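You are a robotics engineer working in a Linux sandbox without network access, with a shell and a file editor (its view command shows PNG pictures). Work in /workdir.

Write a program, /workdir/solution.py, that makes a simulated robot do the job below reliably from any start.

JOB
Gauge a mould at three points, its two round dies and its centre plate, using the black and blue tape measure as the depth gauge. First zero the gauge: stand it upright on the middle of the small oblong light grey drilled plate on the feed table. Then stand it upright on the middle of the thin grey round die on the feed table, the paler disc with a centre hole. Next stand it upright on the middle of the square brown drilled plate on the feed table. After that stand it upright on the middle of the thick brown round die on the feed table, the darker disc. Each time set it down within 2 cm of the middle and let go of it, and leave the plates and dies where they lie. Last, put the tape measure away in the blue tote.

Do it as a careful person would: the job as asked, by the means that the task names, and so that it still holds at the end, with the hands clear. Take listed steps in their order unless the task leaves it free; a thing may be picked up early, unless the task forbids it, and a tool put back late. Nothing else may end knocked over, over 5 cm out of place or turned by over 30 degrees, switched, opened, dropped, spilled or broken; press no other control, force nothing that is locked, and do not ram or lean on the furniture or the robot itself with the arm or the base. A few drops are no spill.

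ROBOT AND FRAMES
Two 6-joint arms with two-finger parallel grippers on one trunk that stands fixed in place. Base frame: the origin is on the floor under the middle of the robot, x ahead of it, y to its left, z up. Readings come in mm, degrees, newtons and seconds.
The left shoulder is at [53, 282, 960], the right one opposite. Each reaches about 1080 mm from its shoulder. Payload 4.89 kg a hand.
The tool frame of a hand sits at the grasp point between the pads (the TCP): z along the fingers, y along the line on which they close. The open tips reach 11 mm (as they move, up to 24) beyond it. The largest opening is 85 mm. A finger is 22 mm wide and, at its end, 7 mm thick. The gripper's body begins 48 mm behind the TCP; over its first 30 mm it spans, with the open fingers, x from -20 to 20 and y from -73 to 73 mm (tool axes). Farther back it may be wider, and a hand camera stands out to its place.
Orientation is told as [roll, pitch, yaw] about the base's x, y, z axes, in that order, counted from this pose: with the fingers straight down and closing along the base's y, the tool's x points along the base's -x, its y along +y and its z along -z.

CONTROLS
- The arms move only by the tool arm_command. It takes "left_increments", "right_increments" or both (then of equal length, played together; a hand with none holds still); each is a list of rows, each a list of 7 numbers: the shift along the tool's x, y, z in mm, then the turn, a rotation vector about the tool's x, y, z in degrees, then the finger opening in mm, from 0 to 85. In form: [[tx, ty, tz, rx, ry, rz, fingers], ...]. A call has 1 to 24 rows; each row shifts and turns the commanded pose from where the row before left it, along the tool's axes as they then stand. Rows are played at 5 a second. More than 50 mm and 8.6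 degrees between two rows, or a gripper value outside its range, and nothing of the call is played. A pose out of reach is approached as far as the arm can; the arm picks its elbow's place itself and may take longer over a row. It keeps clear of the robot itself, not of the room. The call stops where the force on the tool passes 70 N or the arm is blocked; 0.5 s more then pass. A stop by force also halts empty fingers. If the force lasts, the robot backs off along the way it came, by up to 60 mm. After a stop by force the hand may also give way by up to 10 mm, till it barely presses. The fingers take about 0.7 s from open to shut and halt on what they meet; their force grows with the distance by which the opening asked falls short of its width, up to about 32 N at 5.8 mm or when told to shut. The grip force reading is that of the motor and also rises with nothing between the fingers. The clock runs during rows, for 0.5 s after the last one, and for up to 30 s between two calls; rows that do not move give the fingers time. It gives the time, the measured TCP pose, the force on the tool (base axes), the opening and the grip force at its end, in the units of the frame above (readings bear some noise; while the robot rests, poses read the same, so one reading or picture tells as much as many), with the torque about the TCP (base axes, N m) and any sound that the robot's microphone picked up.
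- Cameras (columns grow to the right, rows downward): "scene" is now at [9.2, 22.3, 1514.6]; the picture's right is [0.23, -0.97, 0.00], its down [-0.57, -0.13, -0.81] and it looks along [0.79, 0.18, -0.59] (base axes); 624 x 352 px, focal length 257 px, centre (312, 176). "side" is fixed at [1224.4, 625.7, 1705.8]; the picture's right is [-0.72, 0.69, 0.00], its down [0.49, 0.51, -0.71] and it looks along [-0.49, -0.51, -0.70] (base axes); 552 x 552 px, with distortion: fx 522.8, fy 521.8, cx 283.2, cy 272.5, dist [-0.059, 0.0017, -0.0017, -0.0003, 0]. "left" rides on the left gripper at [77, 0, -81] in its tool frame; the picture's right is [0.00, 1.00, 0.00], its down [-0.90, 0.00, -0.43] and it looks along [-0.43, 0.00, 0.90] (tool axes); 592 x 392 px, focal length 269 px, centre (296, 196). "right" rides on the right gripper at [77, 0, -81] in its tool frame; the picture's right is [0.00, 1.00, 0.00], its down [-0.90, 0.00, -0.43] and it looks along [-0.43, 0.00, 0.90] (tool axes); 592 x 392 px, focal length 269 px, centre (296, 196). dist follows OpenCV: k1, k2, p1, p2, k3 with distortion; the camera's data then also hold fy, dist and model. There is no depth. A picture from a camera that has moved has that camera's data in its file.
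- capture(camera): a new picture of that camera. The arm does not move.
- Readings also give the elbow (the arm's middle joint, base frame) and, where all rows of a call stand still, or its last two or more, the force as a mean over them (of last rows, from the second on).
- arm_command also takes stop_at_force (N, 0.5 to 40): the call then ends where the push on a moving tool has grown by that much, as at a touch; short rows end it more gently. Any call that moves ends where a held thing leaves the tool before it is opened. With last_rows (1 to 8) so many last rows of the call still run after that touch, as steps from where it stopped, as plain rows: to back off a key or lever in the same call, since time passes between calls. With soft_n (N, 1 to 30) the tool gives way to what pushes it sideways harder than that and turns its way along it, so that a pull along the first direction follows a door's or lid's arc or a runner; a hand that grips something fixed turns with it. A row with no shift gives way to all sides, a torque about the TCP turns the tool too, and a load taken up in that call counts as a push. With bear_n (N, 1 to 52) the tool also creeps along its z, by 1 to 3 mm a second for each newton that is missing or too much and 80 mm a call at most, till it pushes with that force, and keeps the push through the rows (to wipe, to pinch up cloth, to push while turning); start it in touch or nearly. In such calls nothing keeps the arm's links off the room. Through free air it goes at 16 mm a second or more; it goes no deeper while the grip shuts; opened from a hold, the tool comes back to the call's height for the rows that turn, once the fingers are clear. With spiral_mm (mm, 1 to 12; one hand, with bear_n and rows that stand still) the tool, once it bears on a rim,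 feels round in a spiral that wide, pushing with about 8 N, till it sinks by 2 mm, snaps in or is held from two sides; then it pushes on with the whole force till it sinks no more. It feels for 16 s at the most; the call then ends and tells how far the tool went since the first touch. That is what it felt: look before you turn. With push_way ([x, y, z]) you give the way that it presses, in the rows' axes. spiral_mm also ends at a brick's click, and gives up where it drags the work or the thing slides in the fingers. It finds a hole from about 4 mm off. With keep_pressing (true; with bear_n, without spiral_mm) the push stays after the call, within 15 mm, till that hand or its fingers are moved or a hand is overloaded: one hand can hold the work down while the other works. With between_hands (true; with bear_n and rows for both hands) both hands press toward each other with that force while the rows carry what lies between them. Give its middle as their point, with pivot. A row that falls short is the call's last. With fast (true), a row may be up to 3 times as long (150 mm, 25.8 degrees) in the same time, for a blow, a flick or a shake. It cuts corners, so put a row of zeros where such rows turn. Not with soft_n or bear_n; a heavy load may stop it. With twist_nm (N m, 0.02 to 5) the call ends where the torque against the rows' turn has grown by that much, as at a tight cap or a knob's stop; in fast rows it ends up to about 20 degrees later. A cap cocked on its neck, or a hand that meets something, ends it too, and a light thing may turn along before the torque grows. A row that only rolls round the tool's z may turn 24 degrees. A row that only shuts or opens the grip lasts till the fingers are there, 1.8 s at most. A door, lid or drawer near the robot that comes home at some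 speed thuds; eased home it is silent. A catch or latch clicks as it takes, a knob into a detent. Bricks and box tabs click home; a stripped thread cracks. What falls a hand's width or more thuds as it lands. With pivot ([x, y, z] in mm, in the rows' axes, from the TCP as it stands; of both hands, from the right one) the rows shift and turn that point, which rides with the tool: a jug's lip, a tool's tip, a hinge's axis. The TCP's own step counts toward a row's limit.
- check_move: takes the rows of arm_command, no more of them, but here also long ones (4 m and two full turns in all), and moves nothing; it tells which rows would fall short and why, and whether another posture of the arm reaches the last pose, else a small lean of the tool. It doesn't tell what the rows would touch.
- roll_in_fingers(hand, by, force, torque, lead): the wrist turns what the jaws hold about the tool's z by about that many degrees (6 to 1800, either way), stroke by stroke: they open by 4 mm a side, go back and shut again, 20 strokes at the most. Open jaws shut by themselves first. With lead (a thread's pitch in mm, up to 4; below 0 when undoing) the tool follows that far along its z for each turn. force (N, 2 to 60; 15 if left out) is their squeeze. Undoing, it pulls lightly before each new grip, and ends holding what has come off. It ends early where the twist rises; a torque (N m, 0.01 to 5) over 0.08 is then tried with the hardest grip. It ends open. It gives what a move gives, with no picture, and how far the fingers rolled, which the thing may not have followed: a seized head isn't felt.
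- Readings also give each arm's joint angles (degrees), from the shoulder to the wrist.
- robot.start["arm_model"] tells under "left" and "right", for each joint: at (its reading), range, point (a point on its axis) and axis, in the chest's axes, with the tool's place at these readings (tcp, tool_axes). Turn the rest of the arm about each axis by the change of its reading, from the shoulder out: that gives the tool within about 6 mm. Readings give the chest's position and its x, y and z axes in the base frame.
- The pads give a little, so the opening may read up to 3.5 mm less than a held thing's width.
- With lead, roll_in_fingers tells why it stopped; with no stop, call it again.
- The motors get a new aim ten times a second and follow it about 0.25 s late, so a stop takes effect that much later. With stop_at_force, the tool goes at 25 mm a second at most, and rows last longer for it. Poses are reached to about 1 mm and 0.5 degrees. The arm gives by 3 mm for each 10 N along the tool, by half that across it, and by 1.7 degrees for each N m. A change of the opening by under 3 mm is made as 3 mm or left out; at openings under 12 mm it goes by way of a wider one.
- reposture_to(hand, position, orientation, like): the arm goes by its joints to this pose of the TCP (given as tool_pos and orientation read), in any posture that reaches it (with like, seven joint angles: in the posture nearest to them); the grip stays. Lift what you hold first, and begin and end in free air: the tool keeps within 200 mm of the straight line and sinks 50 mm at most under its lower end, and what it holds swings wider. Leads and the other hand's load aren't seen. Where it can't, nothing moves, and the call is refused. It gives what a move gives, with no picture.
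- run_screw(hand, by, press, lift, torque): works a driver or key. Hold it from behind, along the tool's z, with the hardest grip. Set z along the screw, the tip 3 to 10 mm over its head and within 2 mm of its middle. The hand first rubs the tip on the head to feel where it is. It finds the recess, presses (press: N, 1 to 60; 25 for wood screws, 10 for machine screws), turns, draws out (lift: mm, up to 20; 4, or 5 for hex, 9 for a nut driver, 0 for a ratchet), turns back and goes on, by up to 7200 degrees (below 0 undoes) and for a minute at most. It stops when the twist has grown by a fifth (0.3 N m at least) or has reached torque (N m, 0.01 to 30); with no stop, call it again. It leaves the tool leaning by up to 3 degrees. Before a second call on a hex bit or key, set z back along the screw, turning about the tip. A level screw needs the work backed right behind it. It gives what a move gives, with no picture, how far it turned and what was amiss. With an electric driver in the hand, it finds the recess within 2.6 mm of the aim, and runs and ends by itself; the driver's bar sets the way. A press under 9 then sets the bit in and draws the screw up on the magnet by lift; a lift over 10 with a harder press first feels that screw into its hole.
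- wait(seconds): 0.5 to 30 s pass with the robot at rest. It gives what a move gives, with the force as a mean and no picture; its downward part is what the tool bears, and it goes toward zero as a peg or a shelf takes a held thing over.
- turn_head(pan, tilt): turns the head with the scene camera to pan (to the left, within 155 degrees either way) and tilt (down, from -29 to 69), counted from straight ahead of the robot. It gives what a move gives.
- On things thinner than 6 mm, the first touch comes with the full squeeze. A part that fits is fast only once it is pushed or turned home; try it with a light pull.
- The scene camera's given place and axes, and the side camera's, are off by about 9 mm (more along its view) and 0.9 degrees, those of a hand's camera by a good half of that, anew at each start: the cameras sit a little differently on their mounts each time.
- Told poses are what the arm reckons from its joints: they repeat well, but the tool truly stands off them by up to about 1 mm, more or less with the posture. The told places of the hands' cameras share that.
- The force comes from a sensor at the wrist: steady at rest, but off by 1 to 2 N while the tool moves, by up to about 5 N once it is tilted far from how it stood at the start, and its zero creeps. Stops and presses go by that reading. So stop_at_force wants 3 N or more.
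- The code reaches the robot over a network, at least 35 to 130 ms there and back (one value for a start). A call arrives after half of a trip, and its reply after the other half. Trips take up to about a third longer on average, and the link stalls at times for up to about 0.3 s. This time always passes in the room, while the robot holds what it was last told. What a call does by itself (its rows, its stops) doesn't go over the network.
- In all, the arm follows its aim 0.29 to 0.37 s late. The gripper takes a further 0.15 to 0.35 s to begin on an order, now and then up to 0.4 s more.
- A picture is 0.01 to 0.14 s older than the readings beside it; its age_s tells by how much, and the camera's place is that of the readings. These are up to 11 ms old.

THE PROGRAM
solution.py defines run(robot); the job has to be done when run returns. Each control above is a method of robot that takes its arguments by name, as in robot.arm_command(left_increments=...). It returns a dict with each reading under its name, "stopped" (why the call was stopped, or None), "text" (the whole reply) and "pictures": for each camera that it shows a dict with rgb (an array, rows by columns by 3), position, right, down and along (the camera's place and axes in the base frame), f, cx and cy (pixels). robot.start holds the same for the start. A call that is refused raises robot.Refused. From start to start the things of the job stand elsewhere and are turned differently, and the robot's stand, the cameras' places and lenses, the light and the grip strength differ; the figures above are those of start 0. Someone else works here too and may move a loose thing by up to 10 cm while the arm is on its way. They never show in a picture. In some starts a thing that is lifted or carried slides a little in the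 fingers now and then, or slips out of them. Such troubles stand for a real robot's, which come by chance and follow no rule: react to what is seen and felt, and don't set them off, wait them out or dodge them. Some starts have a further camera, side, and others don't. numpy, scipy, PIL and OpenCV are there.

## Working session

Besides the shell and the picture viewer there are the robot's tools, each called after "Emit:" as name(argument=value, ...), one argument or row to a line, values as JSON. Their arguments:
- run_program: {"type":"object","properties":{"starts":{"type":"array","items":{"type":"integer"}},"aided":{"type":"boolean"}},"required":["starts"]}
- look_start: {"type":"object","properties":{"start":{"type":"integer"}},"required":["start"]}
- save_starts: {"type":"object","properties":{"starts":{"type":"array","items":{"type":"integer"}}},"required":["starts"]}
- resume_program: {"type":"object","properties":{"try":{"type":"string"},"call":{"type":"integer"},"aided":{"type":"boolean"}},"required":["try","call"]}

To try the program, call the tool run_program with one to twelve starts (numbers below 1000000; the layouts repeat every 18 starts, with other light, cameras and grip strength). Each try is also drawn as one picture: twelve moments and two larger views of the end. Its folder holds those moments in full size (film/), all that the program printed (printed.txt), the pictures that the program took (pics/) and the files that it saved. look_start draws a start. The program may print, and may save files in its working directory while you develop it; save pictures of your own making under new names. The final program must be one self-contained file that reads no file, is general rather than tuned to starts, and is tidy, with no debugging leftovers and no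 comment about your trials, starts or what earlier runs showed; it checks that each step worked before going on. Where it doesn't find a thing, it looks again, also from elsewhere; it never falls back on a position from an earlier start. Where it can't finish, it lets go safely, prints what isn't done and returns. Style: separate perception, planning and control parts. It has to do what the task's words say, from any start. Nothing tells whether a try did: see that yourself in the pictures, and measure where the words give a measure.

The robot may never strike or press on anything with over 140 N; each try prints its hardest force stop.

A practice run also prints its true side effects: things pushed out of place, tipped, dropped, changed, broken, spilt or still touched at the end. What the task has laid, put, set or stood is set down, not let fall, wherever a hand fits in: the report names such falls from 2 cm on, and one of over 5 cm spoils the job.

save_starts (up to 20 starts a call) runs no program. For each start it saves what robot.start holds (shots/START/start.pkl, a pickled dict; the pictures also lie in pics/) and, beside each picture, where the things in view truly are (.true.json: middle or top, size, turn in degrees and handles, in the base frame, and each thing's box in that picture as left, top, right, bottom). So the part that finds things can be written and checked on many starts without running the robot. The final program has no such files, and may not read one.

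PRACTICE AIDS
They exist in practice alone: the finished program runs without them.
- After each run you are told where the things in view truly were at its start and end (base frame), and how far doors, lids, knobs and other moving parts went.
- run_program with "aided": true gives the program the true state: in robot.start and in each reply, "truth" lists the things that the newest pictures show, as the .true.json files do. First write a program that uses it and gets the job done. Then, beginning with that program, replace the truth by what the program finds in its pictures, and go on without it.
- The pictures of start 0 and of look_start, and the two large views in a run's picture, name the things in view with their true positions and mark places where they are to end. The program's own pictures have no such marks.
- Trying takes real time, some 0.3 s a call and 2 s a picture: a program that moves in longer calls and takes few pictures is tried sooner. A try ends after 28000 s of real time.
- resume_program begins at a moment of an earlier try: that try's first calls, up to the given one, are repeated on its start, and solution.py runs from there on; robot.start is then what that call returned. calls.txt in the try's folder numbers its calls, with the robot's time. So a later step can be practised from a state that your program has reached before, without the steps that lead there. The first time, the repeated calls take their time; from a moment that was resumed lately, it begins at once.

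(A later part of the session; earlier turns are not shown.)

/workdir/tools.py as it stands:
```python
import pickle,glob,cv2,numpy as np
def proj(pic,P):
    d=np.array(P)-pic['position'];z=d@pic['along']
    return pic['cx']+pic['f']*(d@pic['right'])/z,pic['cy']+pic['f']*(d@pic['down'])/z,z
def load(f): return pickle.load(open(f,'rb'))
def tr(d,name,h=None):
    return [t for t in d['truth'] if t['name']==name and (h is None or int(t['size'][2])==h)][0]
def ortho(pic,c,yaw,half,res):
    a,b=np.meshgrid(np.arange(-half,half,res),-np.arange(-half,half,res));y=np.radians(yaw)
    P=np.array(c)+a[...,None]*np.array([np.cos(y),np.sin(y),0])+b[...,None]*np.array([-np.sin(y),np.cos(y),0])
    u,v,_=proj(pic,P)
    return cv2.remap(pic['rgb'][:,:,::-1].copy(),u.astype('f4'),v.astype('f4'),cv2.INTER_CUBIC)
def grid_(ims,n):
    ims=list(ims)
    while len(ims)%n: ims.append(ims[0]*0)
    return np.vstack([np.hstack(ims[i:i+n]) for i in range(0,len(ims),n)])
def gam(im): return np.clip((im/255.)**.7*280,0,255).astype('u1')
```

```bash
cd /workdir && cat src/e_plan.py src/f_control.py
```

```text
# ======================================================================================
# Planning
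# ======================================================================================
# A hand's pose is [x, y, z, heading, lean, bank]: its camera stands out towards the heading,
# and its fingers lean from straight down towards the heading too.

DOWN = np.diag([1.0, -1.0, -1.0])
ARM_BASE = {"right": np.array([60.0, -420.0, 960.0]), "left": np.array([60.0, 420.0, 960.0])}
TOOL_LENGTH, WRIST_LINK, WRIST_OFFSET, FULL_STRETCH = 242.0, 100.0, 134.0, 808.0
CAMERA_PLACE = np.array([77.0, 0.0, -81.0])
PARKED = {"right": np.array([420.0, -480.0, 1250.0, 180, 0, 0]),
          "left": np.array([420.0, 480.0, 1250.0, 180, 0, 0])}
WIDEST = 85.0
HOVER = 75.0         # the open hand waits this far above a grasp
CLEARANCE = 42.0     # what travels keeps this far above what it passes
EMPTY_FLOOR = 100.0  # the empty hand takes nothing as lower, since the tape measure may stand there
OVER_ALL = 240.0     # nothing that stands on the table is taller
NO_WAY = 1e4         # the cost of what can't be done
EXTRA_MOVE = 15.0    # the cost of setting the tape measure down once more
TURN_A_COST = 40.0   # degrees of turning it on the way that cost 1
RADII = (8.0, 20.0, 42.0, 55.0)

Posture = namedtuple("Posture", "stretch roll swing wrists")
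Grasp = namedtuple("Grasp", "place axes width opening cost")  # the hand in the tape measure's frame
Holds = namedtuple("Holds", "tapes costs rolls")              # arrays by arm, grasp and tape pose
Move = namedtuple("Move", "side grasp goals")                 # it goes to the first of the goals
FREE_SPOT = "free spot"                                       # a goal beside the kinds of things


def hand_axes(angles):
    return Rotation.from_euler("ZYX", np.multiply(angles, (1, -1, 1)), degrees=True).as_matrix() @ DOWN


def hand_pose(tcp, axes):
    angles = Rotation.from_matrix(axes @ DOWN).as_euler("ZYX", degrees=True) * (1, -1, 1)
    return np.concatenate([tcp, angles], axis=-1)


def raised(pose, height):
    return pose + height * np.eye(6)[2]


def posture(side, tcp, axes):
    """How the arm stands for these hand poses: how far it is stretched, how far its last joint
    has rolled, how far the hand swings out of the arm's plane and where its wrist joints are."""
    sign = 1 if side == "right" else -1
    x, y, z = np.moveaxis(axes, -1, 0)
    third = tcp - TOOL_LENGTH * z - ARM_BASE[side]
    offset = np.minimum(WRIST_OFFSET / np.linalg.norm(third[..., :2], axis=-1), 1)
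    across = level(bearing(third) - sign * np.degrees(np.arcsin(offset)) + 90)
    link = unit(np.cross(z, across) + 1e-9)
    second = third - WRIST_LINK * link
    first = second - sign * WRIST_OFFSET * across
    roll = np.degrees(np.arctan2((link * y).sum(-1), -(link * x).sum(-1)))
    wrists = np.stack([first, second, third], -2) + ARM_BASE[side]
    swing = np.degrees(np.arcsin(np.clip(sign * (across * z).sum(-1), -1, 1)))
    return Posture(np.linalg.norm(first, axis=-1), roll, swing, wrists)


def reach_cost(side, tcp, axes):
    """What it costs an arm to hold these hand poses while the other arm is parked."""
    arm = posture(side, tcp, axes)
    beyond = (arm.stretch > FULL_STRETCH) | (arm.stretch < 350) | (np.abs(arm.roll) > 168)
    beyond |= (arm.swing < -52) | (arm.swing > 63)
    beyond |= apart(arm.wrists, PARKED[SIDES[side == "right"]]).min(-1) < 220
    return (NO_WAY * beyond + (np.maximum(arm.stretch - 760, 0) / 25) ** 2
            + (np.maximum(np.abs(arm.roll) - 150, 0) / 15) ** 2)


def hand_balls(opening, width):
    """Balls (x, y, z, index of the radius) in the tool frame that cover a hand
    while its fingers close from opening to width."""
    tip, finger = tip_reach(width), opening / 2 + 4
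    return np.vstack([grid((-5, 5), (-finger, finger), (tip - 6, tip - 22), [0]),
                      grid((-5, 5), (-width / 2 - 4, width / 2 + 4), [tip - 6], [0]),
                      grid([0], (-finger - 10, finger + 10), [tip - 52], [1]),
                      grid([0], (-55, -25, 25, 55), [-72], [1]),
                      grid((55, 82), [0], [-100], [1]),
                      grid([0], [0], (-125, -165, -205), [2])])


def loaded_balls(grasp):
    """The same for a hand with the tape measure in it."""
    inside = grid(*[(-half, 0, half) for half in TAPE_HALF - RADII[0]])
    tape = np.column_stack([(inside - grasp.place) @ grasp.axes, np.zeros(len(inside))])
    return np.vstack([hand_balls(grasp.width, grasp.width), tape])


class Obstacles:
    """Height maps of what the arms must miss: the known things, and what is merely doubtful."""

    def __init__(self, world, floor=0.0):
        known = np.maximum(world.relief(), np.float32(world.table + floor))
        self.doubtful = grow(np.maximum(known, world.clutter + np.float32(world.table)), 12 / CELL)
        self.grown = np.array([[grow(heights, radius / CELL) + radius for radius in RADII]
                               for heights in (known, self.doubtful)])

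    def gaps(self, side, tcp, axes, balls):
        """How far each hand pose may sink before it meets a known thing, and a doubtful one."""
        centres = np.concatenate([tcp[:, None] + np.einsum("nij,mj->nmi", axes, balls[:, :3]),
                                  posture(side, tcp, axes).wrists], axis=1)
        sizes = np.append(balls[:, 3], [3, 3, 3]).astype(int)
        return (centres[..., 2] - self.grown[(slice(None), sizes, *cell_of(centres))]).min(-1)

    def cost(self, side, tcp, axes, balls):
        known, doubtful = self.gaps(side, tcp, axes, balls)
        return NO_WAY * (known < 0) + np.clip(-doubtful, 0, 80) / 4 + 4 * (doubtful < 0)

    def hides(self, eyes, target):
        """Whether anything may stand between each eye and the target."""
        points = target + np.linspace(0.1, 0.9, 25)[:, None, None] * (eyes - target)
        return (points[..., 2] < self.doubtful[cell_of(points)]).any(0)


def route(side, start, goal, obstacles, balls, cruise=0.0):
    """Poses from start to goal, or to above it: straight, but in reach and over what is in the way.

    The way keeps to the height of its higher end, though not above the cruise height for that.
    """
    def made_good(path):
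        axes = hand_axes(path[:, 3:])
        inward = unit((ARM_BASE[side] - path[:, :3]) * (1, 1, 0))
        for _ in range(3):
            excess = np.maximum(posture(side, path[:, :3], axes).stretch - FULL_STRETCH, 0)
            path[:, :3] += inward * excess[:, None]
            known = obstacles.gaps(side, path[:, :3], axes, balls)[0]
            doubtful = obstacles.gaps(side, path[:, :3], axes, balls[balls[:, 3] == 0])[1]
            path[:, 2] += np.maximum(np.maximum(CLEARANCE - known, 15 - doubtful), 0)
        path[:, 2] = maximum_filter1d(path[:, 2], 7)
        return path

    short = wrap(goal[3] - start[3])
    paths = []
    for turn in (short, short - np.copysign(360, short)):
        end = np.concatenate([goal[:3], [start[3] + turn], goal[4:]])
        count = int(max(apart(start, end) / 10, np.abs(end - start)[3:].max() / 3)) + 2
        paths.append(np.linspace(start, end, count))
    path = min(paths, key=lambda p: np.abs(posture(side, p[:, :3], hand_axes(p[:, 3:])).roll).max())
    end = made_good(path[-1:].copy())
    path[:, 2] = np.maximum(path[:, 2], min(max(start[2], goal[2]), cruise))
    return np.vstack([start, made_good(path), end])


# ---- where to look from ----------------------------------------------------------------

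def aimed(target, angles, distance, sideways=0.0):
    """Hand poses whose camera shows the target a little above the fingers, from this distance."""
    ray = unit(np.array([-0.33, 0.0, 0.94]) + np.multiply.outer(sideways, (0, 1, 0)))
    axes = hand_axes(angles)
    return hand_pose(target - np.einsum("...ij,...j->...i", axes, distance * ray + CAMERA_PLACE), axes)


def vantage(side, now, target, distance, earlier, world):
    """The cost and pose of a clear look at the target, from another way than the earlier eyes."""
    distances = distance + np.array([0, 40, 80])
    options = grid(np.arange(0, 360, 15), np.arange(-20, 51, 10), [0], distances, (-0.5, 0, 0.5))
    poses = aimed(target, options[:, :3], options[:, 3:4], options[:, 4])
    tcp, axes = poses[:, :3], hand_axes(poses[:, 3:])
    eyes = tcp + axes @ CAMERA_PLACE
    cost = reach_cost(side, tcp, axes) + NO_WAY * (tcp[:, 2] < world.table + OVER_ALL + 20) + options[:, 3] / 40
    cost += 15 * Obstacles(world).hides(eyes, target) + np.linalg.norm(tcp - now[:3], axis=1) / 200
    cost += np.abs(posture(side, tcp, axes).roll - posture(side, now[:3], hand_axes(now[3:])).roll) / 100
    cost += ((np.degrees(np.arccos(unit(eyes - target)[:, 2].clip(-1, 1))) - 30) / 10) ** 2
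    for eye in earlier:
        cost += 12 * np.exp(-(np.linalg.norm(unit(eyes - target) - unit(eye - target), axis=1) / 0.5) ** 2)
    return cost.min(), poses[cost.argmin()]


# ---- how to take the tape measure and where to set it down -----------------------------

def all_grasps():
    """Grasps across the tape measure's faces, its length or its height, from every way round."""
    grasps = []
    for axis, depths, cost in ((1, (18, 5), 0), (0, (7, -2), 12), (2, (7, -2), 14)):
        width = 2 * TAPE_HALF[axis]
        for sign, (cos, sin), depth in product((1, -1), ring(36), depths):
            closing = sign * np.eye(3)[axis]
            along = cos * np.eye(3)[axis - 1] + sin * np.eye(3)[axis - 2]
            axes = np.column_stack([np.cross(closing, along), closing, along])
            grasps.append(Grasp((depth - tip_reach(width)) * along, axes, width, min(width + 34, WIDEST),
                                cost + 8 * (depth != depths[0])))
    return grasps


GRASPS = all_grasps()
GRASP_COSTS = np.array([grasp.cost for grasp in GRASPS])


def holding(tape, grasp):
    """The hand's pose that has this grasp on a tape measure in this pose."""
    return hand_pose(tape.to_world(grasp.place), tape.axes @ grasp.axes)


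def held(pose, grasp):
    """The tape measure's pose in a hand that has this grasp on it."""
    axes = hand_axes(pose[3:]) @ grasp.axes.T
    return Tape(pose[:3] - axes @ grasp.place, axes)


class Planner:
    """Chooses arms, grasps and ways to set down so that all the steps left stay within reach."""

    def __init__(self, world, failures):
        self.world, self.failures = world, failures
        self.obstacles = Obstacles(world)

    def distrust(self, side, tcp, axes):
        """The cost of hand poses for being like those at which this arm has failed."""
        alike = [(apart(tcp, pose) < 40) & ((axes * hand_axes(pose[3:])).sum((1, 2)) > 2.7)
                 for failed_side, pose in self.failures if failed_side == side]
        return EXTRA_MOVE * sum(alike)

    def free_spot(self):
        """A bare place on the table, in easy reach of both hands, to change grasps at."""
        bare = self.obstacles.doubtful < self.world.table + 1
        room = cv2.distanceTransform(bare.astype(np.uint8), cv2.DIST_L2, 5) * CELL
        score = np.minimum(room, 110) - 0.15 * apart(CELLS, np.array([640.0, 0.0]))
        score -= NO_WAY * ~self.world.surely_table()
        return CELLS.reshape(-1, 2)[score.argmax()]

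    def endings(self, goal):
        """The poses in which the tape measure may be left at a goal."""
        if goal is FREE_SPOT:
            places, rests = [np.append(self.free_spot(), self.world.table)], RESTS
        elif goal is TOTE:
            offsets = np.array([(0, 0), (45, 0), (-45, 0), (0, 22), (0, -22)])
            places, rests = self.world.things[TOTE].to_world(offsets, self.world.table + TOTE_FLOOR), RESTS[:3]
        else:
            places, rests = [np.append(self.world.things[goal].centre, self.world.table + goal.height)], RESTS[:1]
        return [Tape(place + UP * (np.abs(rest[2]) @ TAPE_HALF), about_z(yaw) @ rest)
                for place, rest, yaw in product(places, rests, range(0, 360, 15))]

    def holds(self, tapes):
        """What it costs to hold the tape measure in each of these poses, by arm and by grasp."""
        centres, turns = np.array([t.centre for t in tapes]), np.array([t.axes for t in tapes])
        places, tools = np.array([g.place for g in GRASPS]), np.array([g.axes for g in GRASPS])
        widths = np.array([g.width for g in GRASPS])
        steep = tools[:, :, 2] @ turns[:, 2].T < -0.49
        flat = np.abs(tools[:, :, 1] @ turns[:, 2].T) < 0.7
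        costs = np.full((len(SIDES), len(GRASPS), len(tapes)), NO_WAY)
        rolls = np.zeros_like(costs)
        for width, opening in {(g.width, g.opening) for g in GRASPS}:
            grasp, tape = np.nonzero(steep & flat & (widths == width)[:, None])
            axes = turns[tape] @ tools[grasp]
            tcp = centres[tape] + np.einsum("nij,nj->ni", turns[tape], places[grasp])
            comfort = ((axes[:, 2, 0] - 0.34) / 0.35) ** 2 + (axes[:, 2, 1] / 0.3) ** 2
            for i, side in enumerate(SIDES):
                rolls[i, grasp, tape] = posture(side, tcp, axes).roll
                costs[i, grasp, tape] = (
                    comfort + reach_cost(side, tcp, axes) + reach_cost(side, tcp + 130 * UP, axes)
                    + self.obstacles.cost(side, tcp, axes, hand_balls(opening, width))
                    + self.distrust(side, tcp, axes))
        return Holds(tapes, costs, rolls)

    def set_downs(self, goals):
        """The holds that leave it at the first goal, with the cost of all later steps added."""
        def going_on(onward):
            return (holds.costs + (onward + GRASP_COSTS)[..., None]).min((0, 1))

        holds = self.holds(self.endings(goals[0]))
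        holds.costs[...] += [2 * EXTRA_MOVE * (abs(tape.axes[2, 0]) > 0.5) for tape in holds.tapes]  # rocks on its end
        if len(goals) == 1:
            return holds
        onward = self.set_downs(goals[1:]).costs.min(-1)
        if goals[0] is FREE_SPOT:  # it may take a second change of grasp there
            twice = (holds.costs + going_on(onward)).min(-1) + EXTRA_MOVE
            later = going_on(np.minimum(onward, twice)) + EXTRA_MOVE
        else:  # a later step that is out of the way must not keep this one from being done
            later = going_on(onward)
            later = np.minimum(later - later.min(), 4 * EXTRA_MOVE)
        return holds._replace(costs=holds.costs + later)

    def move(self, tape, goals, side_now):
        """The best next move towards the goals, or None."""
        now = self.holds([tape])
        taking = now.costs[..., 0] + GRASP_COSTS + [[2 * (side != side_now)] for side in SIDES]
        options = []
        for stops in (goals, [FREE_SPOT] + goals):
            then = self.set_downs(stops)
            costs = taking + (then.costs + np.abs(then.rolls - now.rolls) / TURN_A_COST).min(-1)
            side, grasp = np.unravel_index(costs.argmin(), costs.shape)
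            options.append((costs.min(), Move(SIDES[side], GRASPS[grasp], stops)))
        cost, move = min(options, key=lambda option: option[0])
        return move if cost < NO_WAY else None

    def ending(self, move, pose):
        """The best pose to leave the tape measure in, for a hand that has it at this pose; or None."""
        then = self.set_downs(move.goals)
        row = SIDES.index(move.side), [grasp is move.grasp for grasp in GRASPS].index(True)
        roll = posture(move.side, pose[:3], hand_axes(pose[3:])).roll
        costs = then.costs[row] + np.abs(then.rolls[row] - roll) / TURN_A_COST
        return then.tapes[costs.argmin()] if costs.min() < NO_WAY else None


# ======================================================================================
# Control
# ======================================================================================

Pace = namedtuple("Pace", "mm degrees")  # the longest step of a row
BRISK, STEADY, CAREFUL, CREEP = Pace(40, 7), Pace(18, 5), Pace(5, 2), Pace(3, 1)
ROWS_A_CALL = 24


class Setback(Exception):
    """A step went wrong in a way that another attempt may mend."""


class Arm:
    """One arm with its gripper and its camera."""

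    def __init__(self, robot, side):
        self.robot, self.side = robot, side
        self.opening = WIDEST
        self.read(robot.start)

    def read(self, reply):
        turn = Rotation.from_euler("xyz", reply[f"{self.side}_orientation"], degrees=True)
        self.axes = turn.as_matrix() @ np.diag([-1.0, 1.0, -1.0])
        self.tcp = np.array(reply[f"{self.side}_tool_pos"], float)
        self.pose = hand_pose(self.tcp, self.axes)
        self.width = reply[f"{self.side}_width"]

    def command(self, steps, **guard):
        """Play steps (shift and turn); return why the call stopped, or None."""
        rows = [[float(value) for value in (*step, self.opening)] for step in steps]
        reply = self.robot.arm_command(**{f"{self.side}_increments": rows}, **guard)
        self.read(reply)
        return reply["stopped"]

    def follow(self, path, pace, **guard):
        """Move along a path of poses, easing in and out; return why it stopped, or None."""
        changes = np.diff(path, axis=0)
        lengths = np.maximum(np.linalg.norm(changes[:, :3], axis=1) / pace.mm,
                             np.linalg.norm(changes[:, 3:], axis=1) / pace.degrees)
        marks = np.append(0, np.cumsum(lengths + 1e-9))
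        ends = np.linspace(0, marks[-1], int(marks[-1] / (ROWS_A_CALL - 2)) + 2)
        for begin, end in zip(ends, ends[1:]):
            rows = np.arange(int(end - begin) + 3)
            shares = np.cumsum(np.minimum(np.minimum(rows + 1, len(rows) - rows), 2.5))
            places = begin + (end - begin) * shares / shares[-1]
            poses = np.column_stack([np.interp(places, marks, column) for column in path.T])
            tcp, axes, steps = self.tcp, self.axes, []
            for next_tcp, next_axes in zip(poses[:, :3], hand_axes(poses[:, 3:])):
                turn = Rotation.from_matrix(axes.T @ next_axes).as_rotvec(degrees=True)
                steps.append([*(axes.T @ (next_tcp - tcp)), *turn])
                tcp, axes = next_tcp, next_axes
            stop = self.command(steps, **guard)
            if stop:
                return stop
            if np.linalg.norm(self.tcp - tcp) > 12:
                return "the arm fell short"
        return None

    def straight_to(self, pose, pace, **guard):
        goal = pose.copy()
        goal[3] = self.pose[3] + wrap(pose[3] - self.pose[3])
        return self.follow(np.array([self.pose, goal]), pace, **guard)

    def rise(self, height, pace=STEADY):
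        return self.straight_to(raised(self.pose, height), pace)

    def grip(self, opening):
        self.opening = opening
        self.command([np.zeros(6)])

    def holds(self, grasp):
        return self.opening == 0 and abs(self.width - grasp.width) < 7

    def lower_onto(self, pose, beyond):
        """Feel down to where the held thing rests: at pose, or up to beyond mm lower.

        A touch well above pose is tried again, harder, to be sure that it is one.
        """
        force = 4
        for _ in range(4):
            height = self.tcp[2]
            way = np.array([self.pose, raised(self.pose, pose[2] - beyond - height)])
            if not self.follow(way, CREEP, stop_at_force=force):
                return False
            if self.width < 10 or self.tcp[2] < pose[2] + 5 or (force > 4 and self.tcp[2] > height - 6):
                return True
            force = 7
        return False

    def view(self, mounts):
        picture = self.robot.capture(camera=self.side)["pictures"][self.side]
        return View(picture, self.side, mounts[self.side], self.tcp, self.axes, self.width)
```

```bash
cd /workdir && cat src/g_job.py src/dev.py lg.sh rp.py cl.py; ls runs runs/012_start35
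```

```text
# ======================================================================================
# The job
# ======================================================================================

# Looks over the table: the place aimed at, the hand's heading and lean, and the distance.
SURVEY = {"left": (((830, 200), 180, -5, 450), ((760, 170), 260, 5, 420), ((760, 130), 335, 40, 400)),
          "right": (((850, -150), 180, -5, 450), ((800, -170), 100, 0, 420), ((800, -100), 25, 40, 400))}
SEARCH_PLACES = grid((550, 850), (0, -300, 300))
NEAR_LOOK, FAR_LOOK = 340.0, 460.0  # from how far to look at a small thing, and at the tote
ON_THE_MIDDLE = 13.0  # of the 20 mm allowed; the rest is left for the cameras' error
ATTEMPTS = 14         # at one step of the job


class GiveUp(Exception):
    """The job can't be finished."""


class Job:
    """Looks, plans, moves and checks, step by step."""

    def __init__(self, robot):
        self.arms = {side: Arm(robot, side) for side in SIDES}
        self.arm = self.arms["right"]  # the arm at work; the other one is parked
        self.world = World()
        self.overviews = []   # the first pictures of the whole table
        self.unsure = set()   # kinds whose places have to be seen again
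        self.tape = None      # the tape measure's pose, while it is known and not in a hand
        self.last_seen = np.append(SEARCH_PLACES.mean(0), BENCH_HEIGHT)
        self.set_at = None    # the goal at which it was set down, until it is taken again
        self.grasp = None     # the grasp, while the hand holds it
        self.taken_at = None  # the hand's pose when it took hold
        self.aim = self.arm.pose  # where the hand is to take it or set it down
        self.failures = []    # the arms and aims that have failed

    # ---- moving and looking ----

    def travel(self, pose):
        """Take the hand to a pose, over everything on the way, with or without the tape measure."""
        arm, world = self.arm, self.world
        if self.grasp:
            path = route(arm.side, arm.pose, pose, Obstacles(world), loaded_balls(self.grasp))
        else:
            path = route(arm.side, arm.pose, pose, Obstacles(world, EMPTY_FLOOR), hand_balls(WIDEST, WIDEST),
                         cruise=world.table + OVER_ALL + 20)
        pace = STEADY if self.grasp else BRISK
        if path[1, 2] > path[0, 2] + 15:
            self.check(arm.follow(path[:2], pace))
            path = path[1:]
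        self.check(arm.follow(path, pace))

    def check(self, trouble):
        """Raise a setback if the tape measure has left the hand, or if there is this trouble."""
        if self.grasp and not self.arm.holds(self.grasp):
            self.last_seen, self.grasp = held(self.arm.pose, self.grasp).centre, None
            raise Setback("the tape measure slipped out of the fingers")
        if trouble:
            self.failures.append((self.arm.side, self.aim))
            raise Setback(trouble)

    def use(self, side):
        if side != self.arm.side:
            self.travel(PARKED[self.arm.side])
            self.arm = self.arms[side]

    def go_to_look(self, side, pose):
        """Take an empty hand to a pose, or as near as it gets: a picture from there will do."""
        try:
            self.use(side)
            self.travel(pose)
        except Setback:
            self.recover()

    def look(self):
        """Take a picture from where the hand is; return it and the kinds that it shows."""
        view = self.arm.view(self.world.mounts)
        tape = held(self.arm.pose, self.grasp) if self.grasp else self.tape
        shown = self.world.update(view, tape, self.unsure)
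        self.unsure -= shown
        return view, shown

    def look_at(self, place, earlier, distance=NEAR_LOOK):
        """Look at a place with the empty hand that is best for it, from a new direction."""
        options = []
        for side, arm in self.arms.items():
            eyes = [view.position for view in earlier]
            cost, pose = vantage(side, arm.pose, place, distance, eyes, self.world)
            options.append((cost + 8 * (arm is not self.arm), side, pose))
        cost, side, pose = min(options, key=lambda option: option[0])
        if cost < NO_WAY:
            self.go_to_look(side, pose)
        return self.look()[0]

    def survey(self):
        for side, looks in SURVEY.items():
            for place, heading, lean, distance in looks:
                target = np.append(place, BENCH_HEIGHT)
                self.go_to_look(side, aimed(target, (heading, lean, 0), distance))
                self.overviews.append(self.arm.view(self.world.mounts))
        self.world.survey(self.overviews)
        self.unsure = set(KINDS) - set(self.world.things)
        self.find_unsure()
        self.find_tape(self.overviews)

    def search(self, first, height, distance):
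        """Yield new views: three of the first place, then one of each part of the table."""
        earlier = []
        for place in [first[:2]] * 3 + sorted(SEARCH_PLACES, key=lambda place: apart(place, first)):
            target = np.append(place, self.world.table + height)
            earlier = earlier[-1:] + [self.look_at(target, earlier, distance)]
            yield earlier[-1]

    def find_unsure(self):
        """Look until every plate, die or tote whose place is in doubt has shown."""
        for kind in (kind for kind in reversed(KINDS) if kind in self.unsure):
            place = self.world.likely_place(kind, self.overviews)
            views = self.search(place, kind.height, FAR_LOOK if kind is TOTE else NEAR_LOOK)
            if all(kind in self.unsure for _ in views):
                raise GiveUp(f"the {kind.name} can't be found")

    def find_tape(self, views=()):
        """Look for spots like the tape measure, and closely at each of them, until it is found."""
        self.tape, ruled_out = None, []
        further = ([view] for view in self.search(self.last_seen, TAPE_HALF[2], NEAR_LOOK))
        for batch in chain([views], further):
            for spot in self.world.tape_spots(batch, self.last_seen)[:2 * len(batch)]:
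                if sum(apart(spot, other) < 60 for other in ruled_out) > 1:
                    continue
                closer = []
                for _ in range(3):
                    closer.append(self.look_at(spot, closer))
                self.tape = self.world.identify_tape(closer, spot)
                if self.tape:
                    self.last_seen = self.tape.centre
                    self.world.map_clutter(self.overviews + closer)
                    return
                ruled_out.append(spot)
        raise GiveUp("the tape measure can't be found")

    # ---- handling the tape measure ----

    def take(self, move):
        """Take hold of the tape measure, after a last look at it from just above."""
        self.use(move.side)
        arm, grasp = self.arm, move.grasp
        arm.opening, self.aim = grasp.opening, holding(self.tape, grasp)
        self.travel(raised(self.aim, HOVER))
        tape = self.world.confirm_tape(self.look()[0], self.tape)
        self.tape = self.set_at = None
        self.check(not tape and "the tape measure isn't where it was")
        pose = holding(tape, grasp)
        self.check(arm.straight_to(raised(pose, HOVER - 10), STEADY))
        self.check(arm.straight_to(pose, CAREFUL, stop_at_force=6))
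        arm.grip(0)
        self.check(not arm.holds(grasp) and "the fingers didn't get hold of the tape measure")
        self.grasp, self.taken_at = grasp, arm.pose

    def carry(self, move):
        """Bring the tape measure over its goal as that lies now; return the pose to set it in."""
        goal = move.goals[0]
        for _ in range(4):
            ending = Planner(self.world, self.failures).ending(move, self.arm.pose)
            if not ending:
                break
            pose = self.aim = holding(ending, self.grasp)
            above = raised(pose, CLEARANCE + (TOTE.height - TOTE_FLOOR) * (goal is TOTE))
            if goal is FREE_SPOT:
                self.travel(above)
                return pose
            planned = self.world.things[goal]
            self.look_ahead(goal, above)
            if not self.has_moved(planned) and apart(self.arm.tcp, above) > 5:
                self.travel(above)
                self.look()
            if not self.has_moved(planned):
                pose[:2] += self.world.things[goal].centre - planned.centre
                return pose
        raise Setback("there is no way to set the tape measure down there")

    def look_ahead(self, goal, above):
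        """See the goal past the held tape measure: from a little short of it, else from aside."""
        self.unsure.add(goal)
        for back, aside in ((0 if goal is TOTE else 60, 0), (150, 0), (80, 90), (80, -90)):
            pose = above.copy()
            pose[:3] += aside * level(above[3] + 90) - back * level(above[3])
            self.travel(pose)
            if goal in self.look()[1]:
                return
        self.check(f"the {goal.name} isn't to be seen")

    def has_moved(self, before):
        now = self.world.things[before.kind]
        turned = before.kind is TOTE and abs(wrap(now.yaw - before.yaw, 180)) > 5
        return turned or apart(now.centre, before.centre) > 12

    def set_down(self, pose):
        """Lower the tape measure till it rests, let go and take the hand up, clear of it."""
        arm, grasp = self.arm, self.grasp
        if arm.tcp[2] > pose[2] + CLEARANCE + 10 or apart(arm.tcp, pose) > 1.5:
            self.check(arm.straight_to(raised(pose, CLEARANCE), STEADY))
        rests = arm.lower_onto(pose, held(pose, grasp).bottom - self.world.table + 10)
        self.check(not rests and "nothing bore the tape measure")
        expected = held(np.concatenate([arm.tcp[:2], pose[2:]]), grasp)
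        arm.grip(grasp.opening)
        self.grasp, self.last_seen = None, expected.centre
        self.check(arm.rise(HOVER))
        return expected

    def transfer(self, move):
        """One move of the tape measure, and a look at how it has come to stand."""
        goal = move.goals[0]
        self.take(move)
        expected = self.set_down(self.carry(move))
        self.set_at = goal
        if goal is not FREE_SPOT:
            self.unsure.add(goal)
            self.tape = expected
            self.tape = self.world.confirm_tape(self.look()[0], expected)

    def recover(self):
        """After a setback: put back what is still held, and get the hand open and clear."""
        arm = self.arm
        if self.grasp:
            with suppress(Setback):
                self.travel(raised(self.taken_at, CLEARANCE))
                self.set_down(self.taken_at)
        if self.grasp:
            self.last_seen, self.grasp = arm.tcp, None
            arm.lower_onto(raised(arm.pose, self.world.table - arm.tcp[2]), 0)
        if arm.opening == 0 and arm.width > 10:
            arm.grip(min(arm.width + 20, WIDEST))
        if arm.rise(np.clip(self.world.table + 160 - arm.tcp[2], 20, 150)):
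            inward = np.append(unit((ARM_BASE[arm.side] - arm.tcp) * (1, 1, 0)), np.zeros(3))
            arm.straight_to(arm.pose + 40 * inward, CAREFUL, stop_at_force=10)
        arm.grip(WIDEST)

    # ---- the steps ----

    def is_at(self, kind):
        """Whether the tape measure now stands or lies as this step asks."""
        thing, tape = self.world.things[kind], self.tape
        if kind is TOTE:
            return thing.outside(tape.centre) < -TOTE_WALL and tape.centre[2] < self.world.table + 70
        return (tape.tilt < 8 and apart(tape.centre, thing.centre) < ON_THE_MIDDLE
                and abs(tape.bottom - self.world.table - kind.height) < 8)

    def bring_to(self, goals):
        """Set the tape measure down at the first of the goals, and see that it is there."""
        goal = goals[0]
        for _ in range(ATTEMPTS):
            try:
                if not self.tape:
                    self.find_tape()
                self.find_unsure()
                if self.set_at is goal and self.is_at(goal):
                    return
                move = Planner(self.world, self.failures).move(self.tape, goals, self.arm.side)
                if not move:
                    raise GiveUp("no hand can take the tape measure where it lies")
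                self.transfer(move)
            except Setback as setback:
                print(f"On the way to the {goal.name}: {setback}.")
                self.recover()
        raise GiveUp(f"the tape measure couldn't be set down at the {goal.name}")


def run(robot):
    job, goals = Job(robot), list(KINDS)
    try:
        job.survey()
        while goals:
            job.bring_to(goals)
            print(f"Done: {goals.pop(0).name}.")
    except (GiveUp, Setback, robot.Refused) as reason:
        print(f"Stopping: {reason}. Not done: {', '.join(goal.name for goal in goals)}.")
        job.recover()
    with suppress(Setback):
        job.travel(PARKED[job.arm.side])


# ---------------- development logging ----------------
import pickle, time, traceback
_NAMES={ZERO_PLATE:('drilled plate',18),THIN_DIE:('round die',27),CENTRE_PLATE:('drilled plate',19),THICK_DIE:('round die',39),TOTE:('dispatch tote',120)}
_T={};_REC=[];_LOG=[];_S={'t':0,'n':0,'c':0}
def _log(*a): _LOG.append('%6.1f c%d p%d '%(_S['t'],_S['c'],_S['n'])+' '.join(str(np.round(x,1).tolist()) if isinstance(x,(np.ndarray,np.floating)) else str(x) for x in a))
class _Proxy:
    def __init__(s,r): s.r=r;s.start=r.start;s.Refused=r.Refused;_REC.append({k:v for k,v in r.start.items() if k!='pictures'})
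    def arm_command(s,**k):
        r=s.r.arm_command(**k);_REC.append(r);_S['t']=r['time_s'];_S['c']+=1
        side='left' if 'left_increments' in k else 'right'
        if r['stopped']: _log('  stop',r['stopped'][:75],r[side+'_tool_pos'],r[side+'_contact_force'],r[side+'_width'])
        return r
    def capture(s,camera):
        r=s.r.capture(camera=camera);_S['n']+=1;_S['c']+=1
        p=dict(r['pictures'][camera]);p['rgb']=cv2.imencode('.png',np.asarray(p['rgb']))[1]
        _REC.append(dict(r,pictures={camera:p}))
        for t in r.get('truth') or []:
            if 'size' in t:_T[t['name'],int(t['size'][2])]=t
        return r
def _errs(w,kinds): return {k.name.split()[0]:np.round(w.things[k].centre-_T[_NAMES[k]]['centre'][:2],1).tolist() if _NAMES[k] in _T else np.round(w.things[k].centre).tolist() for k in KINDS if k in kinds}
def _tape(t):
    if not t: return None
    u=_T.get(('tape measure',67))
    return '%s yaw %.0f tilt %.0f'%(t.centre.round(1).tolist(),bearing(t.axes[:,0]),t.tilt)+(' err %s true yaw %s tilt %s'%((t.centre-u['centre']).round(1).tolist(),u['yaw'],u.get('tilt')) if u else '')
def _hook(cls,name,fn):
    old=getattr(cls,name)
    def new(*a,**k):
        r=old(*a,**k);fn(r,*a,**k);return r
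    setattr(cls,name,new)
def _sv(r,w,views):
    _log('survey',np.float64(w.table),'front',np.float64(w.front()),{s:m.round(1).tolist() for s,m in w.mounts.items()},_errs(w,w.things));np.save('clutter0.npy',w.clutter.astype('u1'));_S['w']=w
_hook(World,'survey',_sv)
_hook(World,'update',lambda r,w,v,*a:_log('  look',v.side,_errs(w,r)))
_hook(World,'confirm_tape',lambda r,w,v,e:_log('  confirm',_tape(r),'%.2f'%tape_match([Patch(v,e.centre,w.backdrop(v))],r or e)))
_hook(World,'identify_tape',lambda r,w,v,n:_log('  identify',n,_tape(r),r and '%.2f'%tape_match([Patch(x,r.centre,w.backdrop(x)) for x in v],r)))
_hook(Planner,'move',lambda r,p,t,*a:_log('move',*((r.side,r.grasp.width,r.grasp.cost,holding(t,r.grasp),getattr(r.goals[0],'name','spot')) if r else [None])))
_hook(Planner,'ending',lambda r,p,m,x:_log('  ending',r and holding(r,m.grasp)))
_hook(Arm,'follow',lambda r,a,path,pace,**k:(r and 'as was asked' not in r or (a.opening==0 and pace is STEADY and path[:,2].max()-a.tcp[2]>14)) and _log('    follow',a.side,pace.mm,'to',a.pose,'top',path[:,2].max(),'err',a.tcp-path[-1,:3],a.width,r and r[:18]))
_hook(Job,'is_at',lambda r,j,k:_log('is_at',k.name,r,np.float64(apart(j.tape.centre,j.world.things[k].centre)),'true',np.float64(apart(np.array(_T['tape measure',67]['centre']),np.array(_T[_NAMES[k]]['centre']))) if _T else ''))
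_print=print
def print(*a): _log('PRINT',*a);(a[0].startswith('Done') or _print(*a))
_run=run
def run(robot):
    try: _run(_Proxy(robot))
    except Exception: _log(traceback.format_exc());_print(traceback.format_exc()[-700:])
    _print('end',_S['t'],'s',_S['n'],'pictures; steps done',sum('PRINT Done' in l for l in _LOG))
    open('log.txt','w').write('\n'.join(_LOG)+'\n');pickle.dump(_REC,open('rec.pkl','wb'))
    if 'w' in _S: np.save('clutter1.npy',_S['w'].clutter.astype('u1'))
#!/bin/sh
for r in "$@"; do echo == $r; grep -v "look\|stop stopped\|confirm \[\|True\|survey" runs/$r/log.txt | sed 's/On the way to the//; s/the tape measure//' | cut -c1-165; done
from final import *
from tools import load,grid_,gam
import time,sys
NAMES={ZERO_PLATE:('drilled plate',18),THIN_DIE:('round die',27),CENTRE_PLATE:('drilled plate',19),THICK_DIE:('round die',39),TOTE:('dispatch tote',120)}
def views_of(run,w):
    R=load(run+'/rec.pkl');last=R[0];out=[];T={}
    for r in R[1:]:
        if r.get('pictures'):
            side,p=list(r['pictures'].items())[0];p=dict(p,rgb=cv2.imdecode(p['rgb'],1))
            A=Rotation.from_euler('xyz',last[side+'_orientation'],degrees=True).as_matrix()@np.diag([-1.,1,-1])
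            v=View(p,side,w.mounts[side],np.array(last[side+'_tool_pos']),A,last[side+'_width']);v.rgb=p['rgb']
            for t in r.get('truth') or []:
                if 'size' in t:T[t['name'],int(t['size'][2])]=t
            v.truth=dict(T);v.width=last[side+'_width'];out.append(v)
        else: last=r
    return out
def world_of(run,n=6):
    w=World();vs=views_of(run,w);w.survey(vs[:n])
    for v in vs:v.refresh()
    return w,vs
from tools import *
import sys
ims=[cv2.resize(cv2.applyColorMap(np.load(f'{r}/clutter{k}.npy')[::-1,::-1],cv2.COLORMAP_JET),None,fx=1.5,fy=1.5,interpolation=0) for r in sys.argv[2:] for k in sys.argv[1]]
cv2.imwrite('viz/a.png',grid_(ims,min(3,len(ims))))
runs:
002_start0
003_start0
003_start1
003_start2
003_start3
003_start4
003_start5
003_start6
003_start7
003_start8
004_start15
005_start0
006_start0
007_start1
007_start2
007_start4
007_start7
008_start10
008_start11
008_start3
008_start4
008_start5
008_start6
008_start8
008_start9
009_start12
009_start13
009_start14
009_start16
009_start17
009_start33
009_start6
010_start18
010_start19
010_start21
010_start24
010_start27
010_start32
011_start0
012_start20
012_start22
012_start23
012_start24
012_start25
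012_start27
012_start29
012_start35
013_start22

runs/012_start35:
calls.txt
clutter0.npy
clutter1.npy
film
film.png
log.txt
pics
printed.txt
rec.pkl
solution.py
```

```bash
cd /workdir && python cl.py 01 runs/012_start35 runs/009_start17 && cat pp.py && python pp.py runs/012_start35 0 1 2 3 4 5 && ./lg.sh 012_start35
```

```text
from tools import *
import sys
R=[r for r in load(sys.argv[1]+'/rec.pkl') if r.get('pictures')]
ims=[]
for i in map(int,sys.argv[2:]):
    p=list(R[i-1]['pictures'].values())[0];im=gam(cv2.imdecode(p['rgb'],1)[:,:,::-1]).copy();cv2.putText(im,str(i),(5,20),0,.7,(0,255,255),2);ims.append(im)
if len(ims)>4: ims=[cv2.resize(i,None,fx=.75,fy=.75,interpolation=cv2.INTER_AREA) for i in ims]
cv2.imwrite('viz/b.png',grid_(ims,min(len(ims),3 if len(ims)>4 else 2)))
== 012_start35
  65.8 c25 p10   identify [491.5, -71.4, 812.4] [495.1, -68.5, 812.4] yaw -90 tilt 0 err [-0.9, -0.5, -0.6] true yaw -90.0 tilt 1 0.94
  65.8 c25 p10 move right 32.0 0 [495.1, -66.7, 817.5, -89.6, 20.0, -0.0] light grey plate
  79.4 c30 p11   ending [454.1, -236.6, 835.5, -105.0, 20.0, 0.0]
  95.0 c40 p14 PRINT Done: light grey plate.
  95.0 c40 p14 move right 32.0 0 [454.7, -237.3, 835.5, -105.4, 20.0, 0.0] thin grey die
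 105.8 c46 p15   ending [739.2, -306.1, 844.5, -120.0, 20.0, 0.0]
 107.9 c47 p15 INJECT drop at row 2 of 15
 116.2 c50 p15     follow right 18 to [769.3, -253.8, 885.3, -119.6, 20.2, -0.3] top 952.5 err [0.1, 0.4, -1.2] 0.0 None
 116.2 c50 p15 PRINT  thin grey die:  slipped out of the fingers.
 134.4 c61 p19   identify [554.8, -265.3, 812.4] [551.2, -269.3, 794.9] yaw -119 tilt 90 err [-0.8, 0.7, -1.1] true yaw -119.0 tilt 90 0.95
 134.4 c61 p19 move right 72.0 12 [557.5, -272.8, 799.0, 151.0, 60.0, 0.0] thin grey die
 151.4 c66 p20   ending [734.3, -305.1, 846.6, 165.0, -30.0, 0.0]
 153.6 c67 p20 INJECT drop at row 7 of 21
 159.4 c69 p20 PRINT  thin grey die:  slipped out of the fingers.
 175.9 c80 p24   identify [653.9, -305.5, 812.4] [650.5, -301.5, 794.9] yaw -119 tilt 90 err [-0.5, 0.5, -1.1] true yaw -119.0 tilt 90 0.96
 175.9 c80 p24 move right 72.0 12 [654.1, -303.6, 802.1, -29.2, -30.0, 0.0] thin grey die
 198.6 c86 p25 PRINT  thin grey die: stopped in row 15 (right hand): the force on the tool changed by as much as was asked; the commanded pose now lies on the row's 
 216.8 c97 p29   identify [650.7, -309.3, 812.4] [650.5, -302.1, 794.9] yaw -119 tilt 90 err [-0.5, -0.1, -1.1] true yaw -119.0 tilt 90 0.95
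 216.8 c97 p29 move right 72.0 12 [655.2, -304.7, 801.2, 151.2, 40.0, 0.0] thin grey die
 229.9 c101 p30 PRINT  thin grey die: stopped in row 13 (right hand): the force on the tool changed by as much as was asked; the commanded pose now lies on the row's
 247.0 c112 p34   identify [654.9, -301.3, 812.4] [650.7, -301.5, 794.9] yaw -119 tilt 90 err [-0.3, 0.5, -1.1] true yaw -119.0 tilt 90 0.95
 247.0 c112 p34 move right 72.0 12 [654.4, -303.5, 802.1, -28.6, -30.0, -0.0] thin grey die
 269.9 c118 p35 PRINT  thin grey die: stopped in row 14 (right hand): the force on the tool changed by as much as was asked; the commanded pose now lies on the row's
 288.3 c129 p39   identify [650.8, -309.7, 812.4] [650.5, -301.9, 794.9] yaw -119 tilt 90 err [-0.5, 0.1, -1.1] true yaw -119.0 tilt 90 0.95
 288.3 c129 p39 move right 72.0 12 [648.0, -300.6, 802.7, -28.6, 20.0, 0.0] spot
 310.5 c135 p40   ending [462.1, -40.0, 802.7, -0.0, 20.0, 0.0]
 317.9 c137 p40     follow right 18 to [461.7, -40.9, 843.4, 0.3, 19.9, 0.0] top 871.6 err [-0.4, -0.9, -1.3] 72.0 None
 341.0 c149 p44   identify [470.5, -42.8, 812.4] [464.4, -40.7, 794.9] yaw -92 tilt 90 err [-0.6, 0.3, -1.1] true yaw -91.0 tilt 90 0.96
 341.0 c149 p44 move right 72.0 12 [471.6, -41.0, 799.0, 177.7, 60.0, 0.0] thin grey die
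 357.7 c154 p45   ending [735.6, -307.4, 846.6, 165.0, -30.0, 0.0]
 363.6 c156 p45 INJECT drop at row 11 of 15
 368.2 c158 p45 PRINT  thin grey die:  slipped out of the fingers.
 386.0 c169 p49   identify [774.0, -74.8, 812.4] [771.1, -76.6, 814.1] yaw 63 tilt 101 err [-0.9, 0.4, 0.1] true yaw 57.0 tilt 103 0.91
 386.0 c169 p49 move right 32.0 0 [769.4, -79.8, 818.2, -118.8, -41.3, -0.4] thin grey die
 403.6 c174 p50   ending [738.0, -302.1, 842.1, -105.0, 60.0, 0.0]
 430.7 c189 p55 PRINT Done: thin grey die.
 430.7 c189 p55 move right 32.0 0 [735.4, -309.7, 844.5, 75.5, 20.0, 0.0] square brown plate
 446.6 c195 p56   ending [639.8, -141.4, 836.5, 90.0, 20.0, 0.0]
 462.9 c205 p59 PRINT Done: square brown plate.
 462.9 c205 p59 move right 32.0 0 [638.6, -140.7, 836.5, 90.0, 20.0, 0.0] thick brown die
 474.5 c211 p60   ending [684.2, 36.0, 856.5, 105.0, 20.0, 0.0]
 490.9 c221 p63 PRINT Done: thick brown die.
 490.9 c221 p63 move right 32.0 0 [683.5, 37.1, 856.5, 104.5, 20.0, 0.0] blue tote
 500.5 c226 p64   ending [418.0, 249.9, 821.5, 135.0, 20.0, 0.0]
 510.8 c230 p65     follow right 18 to [422.4, 251.6, 863.3, 134.8, 20.0, 0.1] top 980.5 err [0.0, 0.0, -0.2] 32.1 None
 523.5 c237 p67 PRINT Done: blue tote.
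```

View /workdir/viz/a.png

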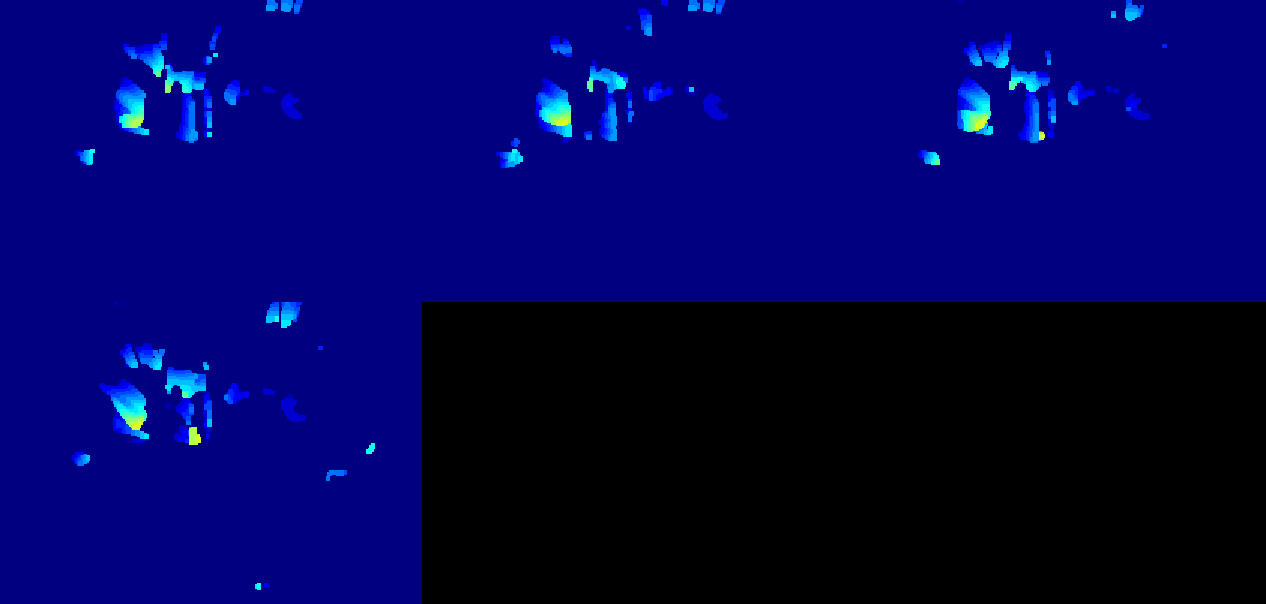

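```bash
cd /workdir && python pp.py runs/012_start35 1 2 3 4 5 6
```

```text
(no output)
```

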